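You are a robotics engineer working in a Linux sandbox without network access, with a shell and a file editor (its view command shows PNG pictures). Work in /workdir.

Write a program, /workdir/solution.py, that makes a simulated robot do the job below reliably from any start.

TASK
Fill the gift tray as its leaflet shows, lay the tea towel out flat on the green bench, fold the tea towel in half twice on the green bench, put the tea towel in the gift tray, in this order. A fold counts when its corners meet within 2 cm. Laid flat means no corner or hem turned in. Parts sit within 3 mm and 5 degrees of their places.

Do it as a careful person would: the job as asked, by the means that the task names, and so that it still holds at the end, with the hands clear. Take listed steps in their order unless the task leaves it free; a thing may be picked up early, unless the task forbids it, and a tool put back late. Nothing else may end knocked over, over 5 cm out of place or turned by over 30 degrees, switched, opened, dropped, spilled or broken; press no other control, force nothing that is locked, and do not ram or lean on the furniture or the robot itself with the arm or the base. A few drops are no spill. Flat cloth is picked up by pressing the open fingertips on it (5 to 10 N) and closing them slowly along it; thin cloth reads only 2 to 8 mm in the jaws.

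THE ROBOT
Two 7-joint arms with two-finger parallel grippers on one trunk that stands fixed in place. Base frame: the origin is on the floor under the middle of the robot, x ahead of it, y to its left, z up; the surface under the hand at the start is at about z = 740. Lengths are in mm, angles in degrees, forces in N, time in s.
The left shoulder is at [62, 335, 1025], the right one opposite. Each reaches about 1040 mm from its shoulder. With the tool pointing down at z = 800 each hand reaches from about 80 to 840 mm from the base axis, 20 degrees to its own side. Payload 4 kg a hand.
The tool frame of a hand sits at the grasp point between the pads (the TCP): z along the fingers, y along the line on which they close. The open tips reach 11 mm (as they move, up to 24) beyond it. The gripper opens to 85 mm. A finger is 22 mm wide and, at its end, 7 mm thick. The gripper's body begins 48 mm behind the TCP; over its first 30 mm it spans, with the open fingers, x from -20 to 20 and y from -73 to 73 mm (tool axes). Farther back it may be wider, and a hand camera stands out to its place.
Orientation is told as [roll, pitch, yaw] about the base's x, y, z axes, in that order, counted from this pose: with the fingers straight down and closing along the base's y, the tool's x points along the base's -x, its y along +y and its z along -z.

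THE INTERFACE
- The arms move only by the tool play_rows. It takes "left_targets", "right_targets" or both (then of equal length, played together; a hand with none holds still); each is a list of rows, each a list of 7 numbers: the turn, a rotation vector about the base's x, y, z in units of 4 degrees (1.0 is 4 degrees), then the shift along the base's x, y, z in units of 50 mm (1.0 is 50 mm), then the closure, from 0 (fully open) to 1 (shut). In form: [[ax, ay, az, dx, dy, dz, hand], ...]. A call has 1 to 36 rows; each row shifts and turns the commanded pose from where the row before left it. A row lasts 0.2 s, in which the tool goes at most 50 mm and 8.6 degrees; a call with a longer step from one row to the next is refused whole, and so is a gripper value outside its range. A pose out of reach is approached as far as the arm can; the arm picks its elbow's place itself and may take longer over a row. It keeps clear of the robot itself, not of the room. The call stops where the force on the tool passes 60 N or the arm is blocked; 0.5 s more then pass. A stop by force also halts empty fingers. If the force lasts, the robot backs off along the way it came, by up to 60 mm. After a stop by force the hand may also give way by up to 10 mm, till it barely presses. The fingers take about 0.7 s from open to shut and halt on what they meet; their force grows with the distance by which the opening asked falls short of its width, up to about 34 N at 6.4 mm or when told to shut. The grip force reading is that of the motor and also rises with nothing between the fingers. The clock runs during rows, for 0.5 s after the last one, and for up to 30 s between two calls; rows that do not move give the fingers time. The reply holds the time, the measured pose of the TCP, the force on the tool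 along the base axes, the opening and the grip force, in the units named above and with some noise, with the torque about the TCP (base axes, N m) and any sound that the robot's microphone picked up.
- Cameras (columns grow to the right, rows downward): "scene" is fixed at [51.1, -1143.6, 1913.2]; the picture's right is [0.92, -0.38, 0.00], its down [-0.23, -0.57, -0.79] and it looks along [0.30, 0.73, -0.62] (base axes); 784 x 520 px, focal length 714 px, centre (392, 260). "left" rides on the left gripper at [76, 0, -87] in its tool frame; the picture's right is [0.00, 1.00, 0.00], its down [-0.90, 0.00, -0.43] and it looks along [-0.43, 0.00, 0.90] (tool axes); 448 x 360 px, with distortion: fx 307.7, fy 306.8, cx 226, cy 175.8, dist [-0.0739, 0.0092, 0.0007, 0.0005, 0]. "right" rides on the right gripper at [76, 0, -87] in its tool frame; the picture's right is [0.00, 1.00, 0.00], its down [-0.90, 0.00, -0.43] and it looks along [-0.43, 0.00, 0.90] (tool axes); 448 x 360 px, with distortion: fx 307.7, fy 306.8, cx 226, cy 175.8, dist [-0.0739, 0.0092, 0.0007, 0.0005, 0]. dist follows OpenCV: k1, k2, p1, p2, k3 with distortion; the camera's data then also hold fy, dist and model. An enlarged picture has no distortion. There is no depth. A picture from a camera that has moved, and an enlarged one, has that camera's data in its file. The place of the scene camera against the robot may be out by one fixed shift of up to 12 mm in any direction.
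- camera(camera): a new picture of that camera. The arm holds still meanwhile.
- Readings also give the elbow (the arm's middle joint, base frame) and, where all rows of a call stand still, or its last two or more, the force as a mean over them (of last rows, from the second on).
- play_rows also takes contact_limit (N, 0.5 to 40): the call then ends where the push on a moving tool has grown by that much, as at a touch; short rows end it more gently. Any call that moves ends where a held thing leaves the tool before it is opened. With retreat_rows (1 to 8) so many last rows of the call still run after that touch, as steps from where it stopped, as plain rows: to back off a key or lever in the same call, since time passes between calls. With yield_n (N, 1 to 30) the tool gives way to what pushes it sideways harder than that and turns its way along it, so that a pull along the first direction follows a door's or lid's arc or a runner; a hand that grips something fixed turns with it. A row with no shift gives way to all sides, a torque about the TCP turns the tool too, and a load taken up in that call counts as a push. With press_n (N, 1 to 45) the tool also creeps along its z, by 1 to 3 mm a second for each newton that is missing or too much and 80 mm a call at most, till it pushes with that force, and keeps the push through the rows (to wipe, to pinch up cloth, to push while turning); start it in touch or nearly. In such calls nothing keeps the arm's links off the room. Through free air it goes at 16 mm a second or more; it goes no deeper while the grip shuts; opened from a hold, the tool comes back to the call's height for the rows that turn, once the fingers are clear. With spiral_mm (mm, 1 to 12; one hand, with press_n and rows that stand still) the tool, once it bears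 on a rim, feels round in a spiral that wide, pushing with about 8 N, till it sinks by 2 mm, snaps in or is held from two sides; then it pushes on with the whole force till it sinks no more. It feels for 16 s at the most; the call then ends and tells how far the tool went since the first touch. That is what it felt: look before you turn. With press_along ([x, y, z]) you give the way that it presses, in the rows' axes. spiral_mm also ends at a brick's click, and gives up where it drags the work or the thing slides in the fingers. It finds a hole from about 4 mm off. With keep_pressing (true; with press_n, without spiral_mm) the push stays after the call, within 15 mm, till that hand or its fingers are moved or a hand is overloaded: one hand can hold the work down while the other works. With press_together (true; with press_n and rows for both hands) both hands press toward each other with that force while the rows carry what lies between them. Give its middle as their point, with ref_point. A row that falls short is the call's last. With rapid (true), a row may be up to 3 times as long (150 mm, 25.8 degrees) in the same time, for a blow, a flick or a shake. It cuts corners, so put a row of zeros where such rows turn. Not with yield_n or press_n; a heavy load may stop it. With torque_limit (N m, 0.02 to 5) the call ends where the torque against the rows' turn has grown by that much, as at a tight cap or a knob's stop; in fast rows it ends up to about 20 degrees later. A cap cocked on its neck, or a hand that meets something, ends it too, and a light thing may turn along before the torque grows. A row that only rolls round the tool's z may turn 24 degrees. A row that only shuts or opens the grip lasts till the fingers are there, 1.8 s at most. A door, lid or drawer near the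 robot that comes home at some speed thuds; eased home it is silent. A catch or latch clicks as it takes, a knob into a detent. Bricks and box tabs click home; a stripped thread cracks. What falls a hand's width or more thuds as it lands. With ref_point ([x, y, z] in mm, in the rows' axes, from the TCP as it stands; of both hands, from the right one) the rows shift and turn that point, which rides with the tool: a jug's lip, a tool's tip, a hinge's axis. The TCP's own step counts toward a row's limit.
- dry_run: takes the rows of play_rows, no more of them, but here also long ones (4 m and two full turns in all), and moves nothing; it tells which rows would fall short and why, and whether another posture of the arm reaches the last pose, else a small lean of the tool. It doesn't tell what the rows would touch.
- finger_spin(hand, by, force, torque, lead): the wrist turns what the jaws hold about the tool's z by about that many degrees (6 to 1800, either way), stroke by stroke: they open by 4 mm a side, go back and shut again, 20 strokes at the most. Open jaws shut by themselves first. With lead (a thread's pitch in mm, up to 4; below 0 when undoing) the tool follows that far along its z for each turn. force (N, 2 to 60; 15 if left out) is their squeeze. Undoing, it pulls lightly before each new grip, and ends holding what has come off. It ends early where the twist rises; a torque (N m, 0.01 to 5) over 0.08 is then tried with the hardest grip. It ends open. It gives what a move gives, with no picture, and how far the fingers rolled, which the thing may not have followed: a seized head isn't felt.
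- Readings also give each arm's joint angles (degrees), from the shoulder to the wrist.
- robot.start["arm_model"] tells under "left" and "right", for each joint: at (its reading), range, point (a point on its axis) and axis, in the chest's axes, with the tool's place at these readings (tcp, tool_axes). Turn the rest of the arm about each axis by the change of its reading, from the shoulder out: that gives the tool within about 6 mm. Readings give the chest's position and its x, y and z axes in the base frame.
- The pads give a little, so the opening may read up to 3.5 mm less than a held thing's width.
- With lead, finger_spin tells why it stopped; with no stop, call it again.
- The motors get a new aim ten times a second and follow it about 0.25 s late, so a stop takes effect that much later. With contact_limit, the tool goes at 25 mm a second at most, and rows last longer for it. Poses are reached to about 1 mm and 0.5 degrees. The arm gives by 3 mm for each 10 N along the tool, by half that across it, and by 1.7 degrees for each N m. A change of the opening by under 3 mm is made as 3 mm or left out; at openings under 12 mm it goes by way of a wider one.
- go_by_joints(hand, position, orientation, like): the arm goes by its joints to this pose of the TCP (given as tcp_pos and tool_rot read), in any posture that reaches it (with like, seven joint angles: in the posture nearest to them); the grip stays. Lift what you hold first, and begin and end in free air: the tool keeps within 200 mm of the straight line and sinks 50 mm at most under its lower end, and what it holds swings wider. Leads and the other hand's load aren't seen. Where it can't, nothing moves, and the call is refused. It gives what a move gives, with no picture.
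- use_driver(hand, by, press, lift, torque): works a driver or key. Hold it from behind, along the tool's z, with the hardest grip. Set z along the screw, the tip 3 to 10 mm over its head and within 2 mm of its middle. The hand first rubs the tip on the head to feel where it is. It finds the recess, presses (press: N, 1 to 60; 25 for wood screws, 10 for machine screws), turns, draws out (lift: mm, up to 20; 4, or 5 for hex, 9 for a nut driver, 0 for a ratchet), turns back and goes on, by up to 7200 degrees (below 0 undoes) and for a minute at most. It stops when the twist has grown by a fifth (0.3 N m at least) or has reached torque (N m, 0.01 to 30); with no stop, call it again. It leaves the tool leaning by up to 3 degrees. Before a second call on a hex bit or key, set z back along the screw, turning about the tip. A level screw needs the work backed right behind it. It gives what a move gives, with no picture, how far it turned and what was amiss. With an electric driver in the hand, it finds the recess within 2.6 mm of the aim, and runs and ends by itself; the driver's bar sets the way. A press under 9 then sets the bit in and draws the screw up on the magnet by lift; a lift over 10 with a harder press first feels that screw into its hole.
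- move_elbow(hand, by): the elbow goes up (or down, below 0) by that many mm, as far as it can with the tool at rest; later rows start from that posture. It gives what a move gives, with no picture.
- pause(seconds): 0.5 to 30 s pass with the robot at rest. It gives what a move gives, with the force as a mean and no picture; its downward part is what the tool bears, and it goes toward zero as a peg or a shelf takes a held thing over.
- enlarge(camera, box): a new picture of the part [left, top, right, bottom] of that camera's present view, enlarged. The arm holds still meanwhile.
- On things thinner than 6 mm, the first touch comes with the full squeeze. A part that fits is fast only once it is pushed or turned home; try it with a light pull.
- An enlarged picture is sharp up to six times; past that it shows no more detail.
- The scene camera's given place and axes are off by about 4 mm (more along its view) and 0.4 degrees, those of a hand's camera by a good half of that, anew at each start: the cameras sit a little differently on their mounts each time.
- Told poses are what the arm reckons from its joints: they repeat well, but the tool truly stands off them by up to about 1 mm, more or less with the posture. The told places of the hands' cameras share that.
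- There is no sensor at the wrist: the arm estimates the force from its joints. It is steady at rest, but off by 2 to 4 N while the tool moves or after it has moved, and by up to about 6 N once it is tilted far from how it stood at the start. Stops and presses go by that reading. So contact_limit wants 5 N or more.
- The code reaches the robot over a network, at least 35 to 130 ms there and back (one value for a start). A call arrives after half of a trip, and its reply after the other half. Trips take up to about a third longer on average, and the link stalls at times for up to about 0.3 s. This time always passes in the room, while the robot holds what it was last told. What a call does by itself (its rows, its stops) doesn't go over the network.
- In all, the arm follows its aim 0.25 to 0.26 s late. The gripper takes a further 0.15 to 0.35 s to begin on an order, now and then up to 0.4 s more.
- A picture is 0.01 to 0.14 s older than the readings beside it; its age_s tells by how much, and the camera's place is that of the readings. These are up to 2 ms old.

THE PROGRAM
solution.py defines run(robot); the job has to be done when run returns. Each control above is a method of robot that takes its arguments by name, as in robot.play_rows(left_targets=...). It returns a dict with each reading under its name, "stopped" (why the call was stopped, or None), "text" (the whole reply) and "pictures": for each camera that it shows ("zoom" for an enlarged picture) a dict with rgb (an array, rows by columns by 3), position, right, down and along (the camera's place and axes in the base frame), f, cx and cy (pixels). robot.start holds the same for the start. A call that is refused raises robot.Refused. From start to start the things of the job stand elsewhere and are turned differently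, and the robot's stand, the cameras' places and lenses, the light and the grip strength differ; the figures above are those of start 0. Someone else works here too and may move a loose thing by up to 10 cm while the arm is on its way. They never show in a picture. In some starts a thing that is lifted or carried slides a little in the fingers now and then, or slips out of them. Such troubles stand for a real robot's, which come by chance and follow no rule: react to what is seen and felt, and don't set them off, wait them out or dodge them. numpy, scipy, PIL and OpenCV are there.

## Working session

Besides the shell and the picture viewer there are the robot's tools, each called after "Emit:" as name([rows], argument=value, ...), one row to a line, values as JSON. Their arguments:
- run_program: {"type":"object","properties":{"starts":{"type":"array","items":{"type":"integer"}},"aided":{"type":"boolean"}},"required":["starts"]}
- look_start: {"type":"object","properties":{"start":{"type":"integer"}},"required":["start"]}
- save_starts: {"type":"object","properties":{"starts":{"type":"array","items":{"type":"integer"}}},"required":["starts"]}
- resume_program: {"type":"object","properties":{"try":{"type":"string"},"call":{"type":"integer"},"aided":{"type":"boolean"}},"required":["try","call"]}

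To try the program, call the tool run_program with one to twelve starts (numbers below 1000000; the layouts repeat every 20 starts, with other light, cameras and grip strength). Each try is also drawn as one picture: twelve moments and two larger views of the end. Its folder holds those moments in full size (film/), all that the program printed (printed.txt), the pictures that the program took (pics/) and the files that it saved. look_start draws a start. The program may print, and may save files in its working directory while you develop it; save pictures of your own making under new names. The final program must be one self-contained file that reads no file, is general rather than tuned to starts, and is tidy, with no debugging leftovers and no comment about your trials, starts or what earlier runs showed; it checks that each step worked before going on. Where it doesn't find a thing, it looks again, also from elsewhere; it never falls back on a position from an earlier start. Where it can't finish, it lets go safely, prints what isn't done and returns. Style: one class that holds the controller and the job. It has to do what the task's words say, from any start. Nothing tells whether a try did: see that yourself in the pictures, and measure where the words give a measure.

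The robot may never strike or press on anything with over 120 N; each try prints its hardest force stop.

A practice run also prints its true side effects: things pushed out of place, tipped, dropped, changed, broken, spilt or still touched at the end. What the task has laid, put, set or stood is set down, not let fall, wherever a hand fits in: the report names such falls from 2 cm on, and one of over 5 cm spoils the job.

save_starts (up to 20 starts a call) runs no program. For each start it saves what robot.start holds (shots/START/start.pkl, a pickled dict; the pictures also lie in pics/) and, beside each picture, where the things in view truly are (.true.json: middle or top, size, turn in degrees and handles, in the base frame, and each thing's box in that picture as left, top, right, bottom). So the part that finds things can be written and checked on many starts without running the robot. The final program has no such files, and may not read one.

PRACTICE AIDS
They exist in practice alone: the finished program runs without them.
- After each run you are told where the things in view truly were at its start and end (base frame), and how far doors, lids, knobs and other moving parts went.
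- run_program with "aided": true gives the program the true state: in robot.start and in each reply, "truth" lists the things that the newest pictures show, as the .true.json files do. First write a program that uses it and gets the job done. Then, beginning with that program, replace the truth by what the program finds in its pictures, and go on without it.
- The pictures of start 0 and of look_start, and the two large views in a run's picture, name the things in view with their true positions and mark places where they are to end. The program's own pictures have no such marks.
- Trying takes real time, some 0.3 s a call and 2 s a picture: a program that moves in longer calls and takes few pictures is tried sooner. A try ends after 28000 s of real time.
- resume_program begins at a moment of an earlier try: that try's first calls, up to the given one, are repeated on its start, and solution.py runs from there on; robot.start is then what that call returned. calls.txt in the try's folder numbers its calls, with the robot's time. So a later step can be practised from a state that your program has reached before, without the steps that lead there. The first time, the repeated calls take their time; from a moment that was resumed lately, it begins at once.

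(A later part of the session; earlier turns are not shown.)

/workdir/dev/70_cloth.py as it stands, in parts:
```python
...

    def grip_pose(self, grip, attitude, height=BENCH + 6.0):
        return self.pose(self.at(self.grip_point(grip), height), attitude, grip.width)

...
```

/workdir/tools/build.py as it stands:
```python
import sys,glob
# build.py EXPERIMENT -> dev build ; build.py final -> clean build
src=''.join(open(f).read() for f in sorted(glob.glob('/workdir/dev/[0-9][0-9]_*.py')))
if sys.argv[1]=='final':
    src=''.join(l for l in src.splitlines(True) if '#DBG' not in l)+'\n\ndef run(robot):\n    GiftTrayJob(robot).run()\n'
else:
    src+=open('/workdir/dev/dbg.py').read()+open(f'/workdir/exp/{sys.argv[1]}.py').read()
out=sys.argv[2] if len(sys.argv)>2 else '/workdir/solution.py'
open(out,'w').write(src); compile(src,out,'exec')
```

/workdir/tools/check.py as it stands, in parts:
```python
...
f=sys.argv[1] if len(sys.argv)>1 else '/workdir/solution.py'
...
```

Emit:
run_program(starts=[201,203,207,209,211,217,218,219,206,214,202,212], aided=true)

```text
start 201: the program ran to its end; ended at 16 s after 12 calls; force stops 0; side effects: none; picture: runs/092_start201/film.png
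truly, at the start (base frame, mm): gift tray middle [509.0, 356.0, 755.0], turned 93.0 degrees; candle tin middle [545.0, 151.0, 761.0], turned -72.0 degrees; match jar middle [358.0, 141.0, 769.0], turned 81.0 degrees; beeswax votive middle [314.0, 205.0, 765.0], turned 47.0 degrees; tin lid middle [436.0, 141.0, 746.0], turned 93.0 degrees; jar cork middle [321.0, 311.0, 751.0], turned -13.0 degrees; tea towel middle [457.0, -82.0, 760.0], its own corners [[534.0, 54.0, 754.0], [547.0, -41.0, 741.0], [427.0, -246.0, 743.0], [496.0, -16.0, 783.0]], 25% lying open; green bench top [638.0, -194.0, 740.0], turned -90.0 degrees; gift tray top [512.0, 318.0, 744.0], turned 93.0 degrees; gift tray leaflet middle [785.0, 253.0, 873.0], turned -91.0 degrees
truly, at the end (base frame, mm): gift tray middle [509.0, 356.0, 755.0], turned 93.0 degrees; candle tin middle [545.0, 151.0, 761.0], turned -72.0 degrees; match jar middle [358.0, 141.0, 769.0], turned 81.0 degrees; beeswax votive middle [314.0, 205.0, 765.0], turned 47.0 degrees; tin lid middle [436.0, 141.0, 746.0], turned 93.0 degrees; jar cork middle [321.0, 311.0, 751.0], turned -13.0 degrees; tea towel middle [457.0, -82.0, 760.0], its own corners [[534.0, 54.0, 754.0], [547.0, -41.0, 741.0], [427.0, -246.0, 743.0], [496.0, -16.0, 783.0]], 25% lying open; green bench top [638.0, -194.0, 740.0], turned -90.0 degrees; gift tray top [512.0, 318.0, 744.0], turned 93.0 degrees; yellow t-shirt middle [522.0, -519.0, 775.0], its own corners (two of the hem, then the upper outer ends) [[442.0, -514.0, 743.0], [518.0, -496.0, 742.0], [540.0, -617.0, 741.0], [462.0, -446.0, 743.0]], the middle of its top edge [615.0, -571.0, 742.0], 17% lying open
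CRASH t(grip), height), attitude, grip.width)
                             ~~~~~~~~~~~~~~~^^^^^^
  File "solution.py", line 1025, in grip_point
    depth = grip.depth and grip.depth - (grip.width / 2 if spare is None else spare)
            ^^^^^^^^^^
AttributeError: 'str' object has no attribute 'depth'

start 203: the program ran to its end; ended at 15 s after 14 calls; force stops 0; side effects: none; picture: runs/092_start203/film.png
truly, at the start (base frame, mm): gift tray middle [486.0, 417.0, 755.0], turned -84.0 degrees; candle tin middle [650.0, 171.0, 761.0], turned -101.0 degrees; match jar middle [465.0, 186.0, 769.0], turned 72.0 degrees; beeswax votive middle [402.0, 202.0, 765.0], turned -80.0 degrees; tin lid middle [570.0, 170.0, 746.0], turned -107.0 degrees; jar cork middle [333.0, 101.0, 751.0], turned -178.0 degrees; tea towel middle [436.0, -28.0, 757.0], its own corners [[546.0, 92.0, 755.0], [538.0, 6.0, 751.0], [345.0, -95.0, 741.0], [296.0, 12.0, 741.0]], 29% lying open; green bench top [638.0, -144.0, 740.0], turned -90.0 degrees; gift tray top [483.0, 454.0, 744.0], turned -84.0 degrees; gift tray leaflet middle [804.0, 318.0, 873.0], turned -93.0 degrees; yellow t-shirt middle [522.0, -468.0, 775.0], its own corners (two of the hem, then the upper outer ends) [[442.0, -464.0, 743.0], [518.0, -446.0, 742.0], [541.0, -567.0, 741.0], [463.0, -396.0, 743.0]], the middle of its top edge [616.0, -521.0, 742.0], 17% lying open
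truly, at the end (base frame, mm): gift tray middle [486.0, 417.0, 755.0], turned -84.0 degrees; candle tin middle [650.0, 171.0, 761.0], turned -101.0 degrees; match jar middle [465.0, 186.0, 769.0], turned 72.0 degrees; beeswax votive middle [402.0, 202.0, 765.0], turned -80.0 degrees; tin lid middle [570.0, 170.0, 746.0], turned -107.0 degrees; jar cork middle [333.0, 101.0, 751.0], turned -178.0 degrees; tea towel middle [436.0, -28.0, 757.0], its own corners [[546.0, 92.0, 755.0], [538.0, 6.0, 751.0], [345.0, -95.0, 741.0], [296.0, 12.0, 741.0]], 29% lying open; green bench top [638.0, -144.0, 740.0], turned -90.0 degrees; gift tray top [483.0, 454.0, 744.0], turned -84.0 degrees; yellow t-shirt middle [522.0, -468.0, 775.0], its own corners (two of the hem, then the upper outer ends) [[442.0, -464.0, 743.0], [518.0, -446.0, 742.0], [541.0, -567.0, 741.0], [463.0, -396.0, 743.0]], the middle of its top edge [616.0, -521.0, 742.0], 17% lying open
CRASH t(grip), height), attitude, grip.width)
                             ~~~~~~~~~~~~~~~^^^^^^
  File "solution.py", line 1025, in grip_point
    depth = grip.depth and grip.depth - (grip.width / 2 if spare is None else spare)
            ^^^^^^^^^^
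AttributeError: 'str' object has no attribute 'depth'

start 207: the program ran to its end; ended at 15 s after 14 calls; force stops 0; side effects: none; picture: runs/092_start207/film.png
truly, at the start (base frame, mm): gift tray middle [419.0, 304.0, 755.0], turned -96.0 degrees; candle tin middle [538.0, 96.0, 761.0], turned -69.0 degrees; match jar middle [608.0, 135.0, 769.0], turned -74.0 degrees; beeswax votive middle [452.0, 69.0, 765.0], turned 117.0 degrees; tin lid middle [286.0, 15.0, 746.0], turned -87.0 degrees; jar cork middle [370.0, 39.0, 751.0], turned 32.0 degrees; tea towel middle [380.0, -123.0, 761.0], its own corners [[476.0, -21.0, 751.0], [485.0, -76.0, 746.0], [312.0, -248.0, 741.0], [407.0, -42.0, 762.0]], 21% lying open; green bench top [588.0, -244.0, 740.0], turned -90.0 degrees; gift tray top [422.0, 342.0, 744.0], turned -96.0 degrees; yellow t-shirt middle [472.0, -568.0, 775.0], its own corners (two of the hem, then the upper outer ends) [[392.0, -564.0, 743.0], [468.0, -546.0, 742.0], [490.0, -667.0, 741.0], [412.0, -496.0, 743.0]], the middle of its top edge [565.0, -621.0, 742.0], 17% lying open; gift tray leaflet middle [761.0, 136.0, 873.0], turned -94.0 degrees
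truly, at the end (base frame, mm): gift tray middle [419.0, 304.0, 755.0], turned -96.0 degrees; candle tin middle [538.0, 96.0, 761.0], turned -69.0 degrees; match jar middle [608.0, 135.0, 769.0], turned -74.0 degrees; beeswax votive middle [452.0, 69.0, 765.0], turned 117.0 degrees; tin lid middle [286.0, 15.0, 746.0], turned -87.0 degrees; jar cork middle [370.0, 39.0, 751.0], turned 32.0 degrees; tea towel middle [380.0, -123.0, 761.0], its own corners [[476.0, -21.0, 751.0], [485.0, -76.0, 746.0], [312.0, -248.0, 741.0], [407.0, -42.0, 762.0]], 21% lying open; gift tray top [422.0, 342.0, 744.0], turned -96.0 degrees; yellow t-shirt middle [472.0, -568.0, 775.0], its own corners (two of the hem, then the upper outer ends) [[392.0, -564.0, 743.0], [468.0, -546.0, 742.0], [490.0, -667.0, 741.0], [412.0, -496.0, 743.0]], the middle of its top edge [565.0, -621.0, 742.0], 17% lying open
CRASH t(grip), height), attitude, grip.width)
                             ~~~~~~~~~~~~~~~^^^^^^
  File "solution.py", line 1025, in grip_point
    depth = grip.depth and grip.depth - (grip.width / 2 if spare is None else spare)
            ^^^^^^^^^^
AttributeError: 'str' object has no attribute 'depth'

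start 209: the program ran to its end; ended at 14 s after 13 calls; force stops 0; side effects: none; picture: runs/092_start209/film.png
truly, at the start (base frame, mm): gift tray middle [412.0, 346.0, 755.0], turned -94.0 degrees; candle tin middle [548.0, 129.0, 761.0], turned -102.0 degrees; match jar middle [315.0, 144.0, 769.0], turned 77.0 degrees; beeswax votive middle [243.0, 84.0, 765.0], turned 124.0 degrees; tin lid middle [444.0, 99.0, 746.0], turned -137.0 degrees; jar cork middle [224.0, 189.0, 751.0], turned -23.0 degrees; tea towel middle [335.0, -98.0, 759.0], its own corners [[468.0, -8.0, 750.0], [442.0, -95.0, 741.0], [256.0, -148.0, 741.0], [293.0, -19.0, 762.0]], 25% lying open; green bench top [538.0, -194.0, 740.0], turned -90.0 degrees; gift tray top [414.0, 384.0, 744.0], turned -94.0 degrees; gift tray leaflet middle [701.0, 295.0, 873.0], turned -91.0 degrees; yellow t-shirt middle [422.0, -518.0, 775.0], its own corners (two of the hem, then the upper outer ends) [[342.0, -514.0, 743.0], [418.0, -496.0, 742.0], [440.0, -617.0, 741.0], [362.0, -446.0, 743.0]], the middle of its top edge [515.0, -571.0, 742.0], 17% lying open
truly, at the end (base frame, mm): gift tray middle [412.0, 346.0, 755.0], turned -94.0 degrees; candle tin middle [548.0, 129.0, 761.0], turned -102.0 degrees; match jar middle [315.0, 144.0, 769.0], turned 77.0 degrees; beeswax votive middle [243.0, 84.0, 765.0], turned 124.0 degrees; tin lid middle [444.0, 99.0, 746.0], turned -137.0 degrees; jar cork middle [224.0, 189.0, 751.0], turned -23.0 degrees; tea towel middle [335.0, -98.0, 759.0], its own corners [[468.0, -8.0, 750.0], [442.0, -95.0, 741.0], [256.0, -148.0, 741.0], [293.0, -19.0, 762.0]], 25% lying open; green bench top [538.0, -194.0, 740.0], turned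 -90.0 degrees; gift tray top [414.0, 384.0, 744.0], turned -94.0 degrees; yellow t-shirt middle [422.0, -518.0, 775.0], its own corners (two of the hem, then the upper outer ends) [[342.0, -514.0, 743.0], [418.0, -496.0, 742.0], [440.0, -617.0, 741.0], [362.0, -446.0, 743.0]], the middle of its top edge [515.0, -571.0, 742.0], 17% lying open
CRASH t(grip), height), attitude, grip.width)
                             ~~~~~~~~~~~~~~~^^^^^^
  File "solution.py", line 1025, in grip_point
    depth = grip.depth and grip.depth - (grip.width / 2 if spare is None else spare)
            ^^^^^^^^^^
AttributeError: 'str' object has no attribute 'depth'

start 211: the program ran to its end; ended at 13 s after 13 calls; force stops 0; side effects: none; picture: runs/092_start211/film.png
truly, at the start (base frame, mm): gift tray middle [526.0, 311.0, 755.0], turned -92.0 degrees; candle tin middle [618.0, 101.0, 761.0], turned -92.0 degrees; match jar middle [351.0, -1.0, 769.0], turned -92.0 degrees; beeswax votive middle [481.0, 90.0, 765.0], turned 87.0 degrees; tin lid middle [635.0, -7.0, 746.0], turned -68.0 degrees; jar cork middle [399.0, 68.0, 751.0], turned 107.0 degrees; tea towel middle [440.0, -150.0, 761.0], its own corners [[587.0, -129.0, 752.0], [541.0, -194.0, 741.0], [309.0, -210.0, 741.0], [497.0, -128.0, 785.0]], 23% lying open; green bench top [638.0, -244.0, 740.0], turned -90.0 degrees; gift tray top [527.0, 349.0, 744.0], turned -92.0 degrees; gift tray leaflet middle [823.0, 139.0, 873.0], turned -85.0 degrees
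truly, at the end (base frame, mm): gift tray middle [526.0, 311.0, 755.0], turned -92.0 degrees; candle tin middle [618.0, 101.0, 761.0], turned -92.0 degrees; match jar middle [351.0, -1.0, 769.0], turned -92.0 degrees; beeswax votive middle [481.0, 90.0, 765.0], turned 87.0 degrees; tin lid middle [635.0, -7.0, 746.0], turned -68.0 degrees; jar cork middle [399.0, 68.0, 751.0], turned 107.0 degrees; tea towel middle [440.0, -150.0, 761.0], its own corners [[587.0, -129.0, 752.0], [541.0, -194.0, 741.0], [309.0, -210.0, 741.0], [497.0, -128.0, 785.0]], 23% lying open; gift tray top [527.0, 349.0, 744.0], turned -92.0 degrees; yellow t-shirt middle [522.0, -569.0, 775.0], its own corners (two of the hem, then the upper outer ends) [[442.0, -564.0, 743.0], [518.0, -546.0, 742.0], [540.0, -667.0, 741.0], [462.0, -496.0, 743.0]], the middle of its top edge [615.0, -621.0, 742.0], 17% lying open
CRASH t(grip), height), attitude, grip.width)
                             ~~~~~~~~~~~~~~~^^^^^^
  File "solution.py", line 1025, in grip_point
    depth = grip.depth and grip.depth - (grip.width / 2 if spare is None else spare)
            ^^^^^^^^^^
AttributeError: 'str' object has no attribute 'depth'

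start 217: the program ran to its end; ended at 14 s after 11 calls; force stops 0; side effects: none; picture: runs/092_start217/film.png
truly, at the start (base frame, mm): gift tray middle [481.0, 423.0, 755.0], turned -92.0 degrees; candle tin middle [642.0, 121.0, 761.0], turned -121.0 degrees; match jar middle [382.0, 202.0, 769.0], turned 153.0 degrees; beeswax votive middle [334.0, 115.0, 765.0], turned -18.0 degrees; tin lid middle [550.0, 175.0, 746.0], turned -80.0 degrees; jar cork middle [451.0, 215.0, 751.0], turned -45.0 degrees; tea towel middle [520.0, -6.0, 762.0], its own corners [[602.0, 126.0, 757.0], [623.0, 36.0, 741.0], [442.0, -105.0, 741.0], [549.0, 53.0, 783.0]], 22% lying open; green bench top [638.0, -144.0, 740.0], turned -90.0 degrees; gift tray top [482.0, 461.0, 744.0], turned -92.0 degrees; gift tray leaflet middle [824.0, 302.0, 873.0], turned -90.0 degrees
truly, at the end (base frame, mm): gift tray middle [481.0, 423.0, 755.0], turned -92.0 degrees; candle tin middle [642.0, 121.0, 761.0], turned -121.0 degrees; match jar middle [382.0, 202.0, 769.0], turned 153.0 degrees; beeswax votive middle [334.0, 115.0, 765.0], turned -18.0 degrees; tin lid middle [550.0, 175.0, 746.0], turned -80.0 degrees; jar cork middle [451.0, 215.0, 751.0], turned -45.0 degrees; tea towel middle [520.0, -6.0, 762.0], its own corners [[602.0, 126.0, 757.0], [623.0, 36.0, 741.0], [442.0, -105.0, 741.0], [549.0, 53.0, 783.0]], 22% lying open; green bench top [638.0, -144.0, 740.0], turned -90.0 degrees; gift tray top [482.0, 461.0, 744.0], turned -92.0 degrees; yellow t-shirt middle [522.0, -469.0, 775.0], its own corners (two of the hem, then the upper outer ends) [[442.0, -464.0, 743.0], [518.0, -446.0, 742.0], [540.0, -567.0, 741.0], [462.0, -396.0, 743.0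]], the middle of its top edge [615.0, -521.0, 742.0], 17% lying open
CRASH t(grip), height), attitude, grip.width)
                             ~~~~~~~~~~~~~~~^^^^^^
  File "solution.py", line 1025, in grip_point
    depth = grip.depth and grip.depth - (grip.width / 2 if spare is None else spare)
            ^^^^^^^^^^
AttributeError: 'str' object has no attribute 'depth'

start 218: the program ran to its end; ended at 15 s after 13 calls; force stops 0; side effects: none; picture: runs/092_start218/film.png
truly, at the start (base frame, mm): gift tray middle [393.0, 368.0, 755.0], turned -92.0 degrees; candle tin middle [572.0, 87.0, 761.0], turned -101.0 degrees; match jar middle [390.0, 186.0, 769.0], turned -75.0 degrees; beeswax votive middle [286.0, 102.0, 765.0], turned 165.0 degrees; tin lid middle [490.0, 127.0, 746.0], turned -94.0 degrees; jar cork middle [381.0, 117.0, 751.0], turned 65.0 degrees; tea towel middle [429.0, -88.0, 761.0], its own corners [[577.0, -52.0, 759.0], [532.0, -127.0, 741.0], [297.0, -128.0, 741.0], [493.0, -107.0, 777.0]], 22% lying open; green bench top [588.0, -194.0, 740.0], turned -90.0 degrees; gift tray top [394.0, 406.0, 744.0], turned -92.0 degrees; gift tray leaflet middle [790.0, 248.0, 873.0], turned -79.0 degrees
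truly, at the end (base frame, mm): gift tray middle [393.0, 368.0, 755.0], turned -92.0 degrees; candle tin middle [572.0, 87.0, 761.0], turned -101.0 degrees; match jar middle [390.0, 186.0, 769.0], turned -75.0 degrees; beeswax votive middle [286.0, 102.0, 765.0], turned 165.0 degrees; tin lid middle [490.0, 127.0, 746.0], turned -94.0 degrees; jar cork middle [381.0, 117.0, 751.0], turned 65.0 degrees; tea towel middle [429.0, -88.0, 761.0], its own corners [[577.0, -52.0, 759.0], [532.0, -127.0, 741.0], [297.0, -128.0, 741.0], [493.0, -107.0, 777.0]], 22% lying open; green bench top [588.0, -194.0, 740.0], turned -90.0 degrees; gift tray top [394.0, 406.0, 744.0], turned -92.0 degrees; yellow t-shirt middle [472.0, -518.0, 775.0], its own corners (two of the hem, then the upper outer ends) [[392.0, -514.0, 743.0], [468.0, -496.0, 742.0], [490.0, -617.0, 741.0], [412.0, -446.0, 743.0]], the middle of its top edge [565.0, -571.0, 742.0], 17% lying open
CRASH t(grip), height), attitude, grip.width)
                             ~~~~~~~~~~~~~~~^^^^^^
  File "solution.py", line 1025, in grip_point
    depth = grip.depth and grip.depth - (grip.width / 2 if spare is None else spare)
            ^^^^^^^^^^
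AttributeError: 'str' object has no attribute 'depth'

start 219: the program ran to its end; ended at 18 s after 14 calls; force stops 0; side effects: none; picture: runs/092_start219/film.png
truly, at the start (base frame, mm): gift tray middle [478.0, 324.0, 755.0], turned 98.0 degrees; candle tin middle [584.0, 43.0, 761.0], turned -75.0 degrees; match jar middle [512.0, 37.0, 769.0], turned -50.0 degrees; beeswax votive middle [280.0, 103.0, 765.0], turned 15.0 degrees; tin lid middle [431.0, 86.0, 746.0], turned -98.0 degrees; jar cork middle [344.0, 45.0, 751.0], turned -2.0 degrees; tea towel middle [362.0, -158.0, 760.0], its own corners [[493.0, -72.0, 762.0], [474.0, -175.0, 741.0], [251.0, -197.0, 741.0], [315.0, -79.0, 752.0]], 23% lying open; green bench top [588.0, -244.0, 740.0], turned -90.0 degrees; gift tray top [483.0, 286.0, 744.0], turned 98.0 degrees; gift tray leaflet middle [785.0, 79.0, 873.0], turned -101.0 degrees
truly, at the end (base frame, mm): gift tray middle [478.0, 324.0, 755.0], turned 98.0 degrees; candle tin middle [584.0, 43.0, 761.0], turned -75.0 degrees; match jar middle [512.0, 37.0, 769.0], turned -50.0 degrees; beeswax votive middle [280.0, 103.0, 765.0], turned 15.0 degrees; tin lid middle [431.0, 86.0, 746.0], turned -98.0 degrees; jar cork middle [344.0, 45.0, 751.0], turned -2.0 degrees; tea towel middle [362.0, -158.0, 760.0], its own corners [[493.0, -72.0, 762.0], [474.0, -175.0, 741.0], [251.0, -197.0, 741.0], [315.0, -79.0, 752.0]], 23% lying open; gift tray top [483.0, 286.0, 744.0], turned 98.0 degrees; yellow t-shirt middle [472.0, -568.0, 775.0], its own corners (two of the hem, then the upper outer ends) [[392.0, -564.0, 743.0], [468.0, -546.0, 742.0], [490.0, -667.0, 741.0], [412.0, -496.0, 743.0]], the middle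 of its top edge [565.0, -621.0, 742.0], 17% lying open
CRASH t(grip), height), attitude, grip.width)
                             ~~~~~~~~~~~~~~~^^^^^^
  File "solution.py", line 1025, in grip_point
    depth = grip.depth and grip.depth - (grip.width / 2 if spare is None else spare)
            ^^^^^^^^^^
AttributeError: 'str' object has no attribute 'depth'

start 206: the program ran to its end; ended at 15 s after 13 calls; force stops 0; side effects: none; picture: runs/092_start206/film.png
truly, at the start (base frame, mm): gift tray middle [483.0, 320.0, 755.0], turned -85.0 degrees; candle tin middle [591.0, 50.0, 761.0], turned -110.0 degrees; match jar middle [376.0, 60.0, 769.0], turned 0.0 degrees; beeswax votive middle [265.0, 100.0, 765.0], turned 170.0 degrees; tin lid middle [439.0, 62.0, 746.0], turned 94.0 degrees; jar cork middle [290.0, 9.0, 751.0], turned -112.0 degrees; tea towel middle [414.0, -135.0, 766.0], its own corners [[496.0, -40.0, 750.0], [515.0, -110.0, 741.0], [384.0, -215.0, 842.0], [444.0, -44.0, 763.0]], 18% lying open; green bench top [588.0, -244.0, 740.0], turned -90.0 degrees; gift tray top [480.0, 358.0, 744.0], turned -85.0 degrees; gift tray leaflet middle [791.0, 151.0, 873.0], turned -101.0 degrees
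truly, at the end (base frame, mm): gift tray middle [483.0, 320.0, 755.0], turned -85.0 degrees; candle tin middle [591.0, 50.0, 761.0], turned -110.0 degrees; match jar middle [376.0, 60.0, 769.0], turned 0.0 degrees; beeswax votive middle [265.0, 100.0, 765.0], turned 170.0 degrees; tin lid middle [439.0, 62.0, 746.0], turned 94.0 degrees; jar cork middle [290.0, 9.0, 751.0], turned -112.0 degrees; tea towel middle [414.0, -135.0, 766.0], its own corners [[496.0, -40.0, 750.0], [515.0, -110.0, 741.0], [384.0, -215.0, 842.0], [444.0, -44.0, 763.0]], 18% lying open; gift tray top [480.0, 358.0, 744.0], turned -85.0 degrees; yellow t-shirt middle [472.0, -568.0, 775.0], its own corners (two of the hem, then the upper outer ends) [[392.0, -564.0, 743.0], [468.0, -546.0, 742.0], [491.0, -667.0, 741.0], [413.0, -496.0, 743.0]], the middle of its top edge [566.0, -621.0, 742.0], 17% lying open
CRASH t(grip), height), attitude, grip.width)
                             ~~~~~~~~~~~~~~~^^^^^^
  File "solution.py", line 1025, in grip_point
    depth = grip.depth and grip.depth - (grip.width / 2 if spare is None else spare)
            ^^^^^^^^^^
AttributeError: 'str' object has no attribute 'depth'

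start 214: the program ran to its end; ended at 19 s after 14 calls; force stops 0; side effects: none; picture: runs/092_start214/film.png
truly, at the start (base frame, mm): gift tray middle [483.0, 298.0, 755.0], turned -88.0 degrees; candle tin middle [565.0, 18.0, 761.0], turned -106.0 degrees; match jar middle [448.0, 37.0, 769.0], turned 113.0 degrees; beeswax votive middle [303.0, 103.0, 765.0], turned -168.0 degrees; tin lid middle [545.0, 105.0, 746.0], turned -95.0 degrees; jar cork middle [327.0, 26.0, 751.0], turned 106.0 degrees; tea towel middle [387.0, -158.0, 762.0], its own corners [[510.0, -76.0, 757.0], [495.0, -150.0, 741.0], [270.0, -210.0, 741.0], [441.0, -120.0, 787.0]], 22% lying open; green bench top [588.0, -244.0, 740.0], turned -90.0 degrees; gift tray top [481.0, 336.0, 744.0], turned -88.0 degrees; gift tray leaflet middle [775.0, 168.0, 873.0], turned -81.0 degrees
truly, at the end (base frame, mm): gift tray middle [483.0, 298.0, 755.0], turned -88.0 degrees; candle tin middle [565.0, 18.0, 761.0], turned -106.0 degrees; match jar middle [448.0, 37.0, 769.0], turned 113.0 degrees; beeswax votive middle [303.0, 103.0, 765.0], turned -168.0 degrees; tin lid middle [545.0, 105.0, 746.0], turned -95.0 degrees; jar cork middle [327.0, 26.0, 751.0], turned 106.0 degrees; tea towel middle [387.0, -158.0, 762.0], its own corners [[510.0, -76.0, 757.0], [495.0, -150.0, 741.0], [270.0, -210.0, 741.0], [441.0, -120.0, 787.0]], 22% lying open; green bench top [588.0, -244.0, 740.0], turned -90.0 degrees; gift tray top [481.0, 336.0, 744.0], turned -88.0 degrees; yellow t-shirt middle [472.0, -568.0, 775.0], its own corners (two of the hem, then the upper outer ends) [[392.0, -564.0, 743.0], [468.0, -546.0, 742.0], [491.0, -667.0, 741.0], [413.0, -496.0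, 743.0]], the middle of its top edge [566.0, -621.0, 742.0], 17% lying open
CRASH t(grip), height), attitude, grip.width)
                             ~~~~~~~~~~~~~~~^^^^^^
  File "solution.py", line 1025, in grip_point
    depth = grip.depth and grip.depth - (grip.width / 2 if spare is None else spare)
            ^^^^^^^^^^
AttributeError: 'str' object has no attribute 'depth'

start 202: the program ran to its end; ended at 16 s after 12 calls; force stops 0; side effects: none; picture: runs/092_start202/film.png
truly, at the start (base frame, mm): gift tray middle [418.0, 330.0, 755.0], turned -91.0 degrees; candle tin middle [558.0, -13.0, 761.0], turned -100.0 degrees; match jar middle [445.0, 133.0, 769.0], turned -34.0 degrees; beeswax votive middle [265.0, 122.0, 765.0], turned 132.0 degrees; tin lid middle [430.0, 39.0, 746.0], turned -7.0 degrees; jar cork middle [348.0, 101.0, 751.0], turned -144.0 degrees; tea towel middle [378.0, -157.0, 763.0], its own corners [[499.0, -80.0, 760.0], [477.0, -181.0, 741.0], [275.0, -191.0, 741.0], [400.0, -77.0, 741.0]], 22% lying open; green bench top [538.0, -244.0, 740.0], turned -90.0 degrees; gift tray top [419.0, 368.0, 744.0], turned -91.0 degrees; gift tray leaflet middle [732.0, 211.0, 873.0], turned -90.0 degrees
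truly, at the end (base frame, mm): gift tray middle [418.0, 330.0, 755.0], turned -91.0 degrees; candle tin middle [558.0, -13.0, 761.0], turned -100.0 degrees; match jar middle [445.0, 133.0, 769.0], turned -34.0 degrees; beeswax votive middle [265.0, 122.0, 765.0], turned 132.0 degrees; tin lid middle [430.0, 39.0, 746.0], turned -7.0 degrees; jar cork middle [348.0, 101.0, 751.0], turned -144.0 degrees; tea towel middle [378.0, -157.0, 763.0], its own corners [[499.0, -80.0, 760.0], [477.0, -181.0, 741.0], [275.0, -191.0, 741.0], [400.0, -77.0, 741.0]], 22% lying open; green bench top [538.0, -244.0, 740.0], turned -90.0 degrees; gift tray top [419.0, 368.0, 744.0], turned -91.0 degrees; yellow t-shirt middle [422.0, -568.0, 775.0], its own corners (two of the hem, then the upper outer ends) [[342.0, -564.0, 743.0], [418.0, -546.0, 742.0], [440.0, -667.0, 741.0], [362.0, -496.0, 743.0]], the middle of its top edge [515.0, -621.0, 742.0], 17% lying open
CRASH t(grip), height), attitude, grip.width)
                             ~~~~~~~~~~~~~~~^^^^^^
  File "solution.py", line 1025, in grip_point
    depth = grip.depth and grip.depth - (grip.width / 2 if spare is None else spare)
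            ^^^^^^^^^^
AttributeError: 'str' object has no attribute 'depth'

start 212: the program ran to its end; ended at 14 s after 11 calls; force stops 0; side effects: none; picture: runs/092_start212/film.png
truly, at the start (base frame, mm): gift tray middle [364.0, 383.0, 755.0], turned -92.0 degrees; candle tin middle [512.0, 107.0, 761.0], turned -126.0 degrees; match jar middle [602.0, 252.0, 769.0], turned 137.0 degrees; beeswax votive middle [301.0, 95.0, 765.0], turned -114.0 degrees; tin lid middle [422.0, 170.0, 746.0], turned -173.0 degrees; jar cork middle [346.0, 194.0, 751.0], turned -130.0 degrees; tea towel middle [342.0, -106.0, 762.0], its own corners [[491.0, -60.0, 756.0], [449.0, -136.0, 743.0], [226.0, -151.0, 741.0], [354.0, -105.0, 822.0]], 23% lying open; green bench top [538.0, -194.0, 740.0], turned -90.0 degrees; gift tray top [366.0, 421.0, 744.0], turned -92.0 degrees; gift tray leaflet middle [759.0, 214.0, 873.0], turned -85.0 degrees
truly, at the end (base frame, mm): gift tray middle [364.0, 383.0, 755.0], turned -92.0 degrees; candle tin middle [512.0, 107.0, 761.0], turned -126.0 degrees; match jar middle [602.0, 252.0, 769.0], turned 137.0 degrees; beeswax votive middle [301.0, 95.0, 765.0], turned -114.0 degrees; tin lid middle [422.0, 170.0, 746.0], turned -173.0 degrees; jar cork middle [346.0, 194.0, 751.0], turned -130.0 degrees; tea towel middle [342.0, -106.0, 762.0], its own corners [[491.0, -60.0, 756.0], [449.0, -136.0, 743.0], [226.0, -151.0, 741.0], [354.0, -105.0, 822.0]], 23% lying open; green bench top [538.0, -194.0, 740.0], turned -90.0 degrees; gift tray top [366.0, 421.0, 744.0], turned -92.0 degrees; yellow t-shirt middle [422.0, -518.0, 775.0], its own corners (two of the hem, then the upper outer ends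) [[342.0, -514.0, 743.0], [418.0, -496.0, 742.0], [440.0, -617.0, 741.0], [362.0, -446.0, 743.0]], the middle of its top edge [515.0, -571.0, 742.0], 17% lying open
CRASH t(grip), height), attitude, grip.width)
                             ~~~~~~~~~~~~~~~^^^^^^
  File "solution.py", line 1025, in grip_point
    depth = grip.depth and grip.depth - (grip.width / 2 if spare is None else spare)
            ^^^^^^^^^^
AttributeError: 'str' object has no attribute 'depth'
```

```bash
cd /workdir; sed -i 's/grip_pose/pinch_pose/g' dev/70_cloth.py; cat >> tools/build.py <<'EOF'
import ast,collections
for c in ast.parse(src).body:
    if isinstance(c,ast.ClassDef):
        d=[n for n,k in collections.Counter(f.name for f in c.body if isinstance(f,ast.FunctionDef)).items() if k>1]
        assert not d,('DUPLICATE METHODS',d)
EOF
python3 tools/build.py final /tmp/fin.py && python3 /tmp/mock.py | tail -2; python3 tools/build.py all; grep -c "def room_for\|def pinch_pose\|def grip_pose" solution.py; python3 tools/check.py | grep -v 'unused local'; diff <(cat old/10_b090.py old/70_b090.py) <(cat dev/10_head.py dev/70_cloth.py) | grep '^>' | grep -o "def [a-z_]*" | tr '\n' ' '
```

```text
3 [498. 347. 807.] [84.  0.  0.] 56 True [-15.  73.]
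True
3
undefined attrs {'shots', '__dict__'}
unused methods set()
unused attrs {'variant', 'quick'}
unused globals {'closeup', 'json'}
def hem_grips def pinch_pose def room_for 
```

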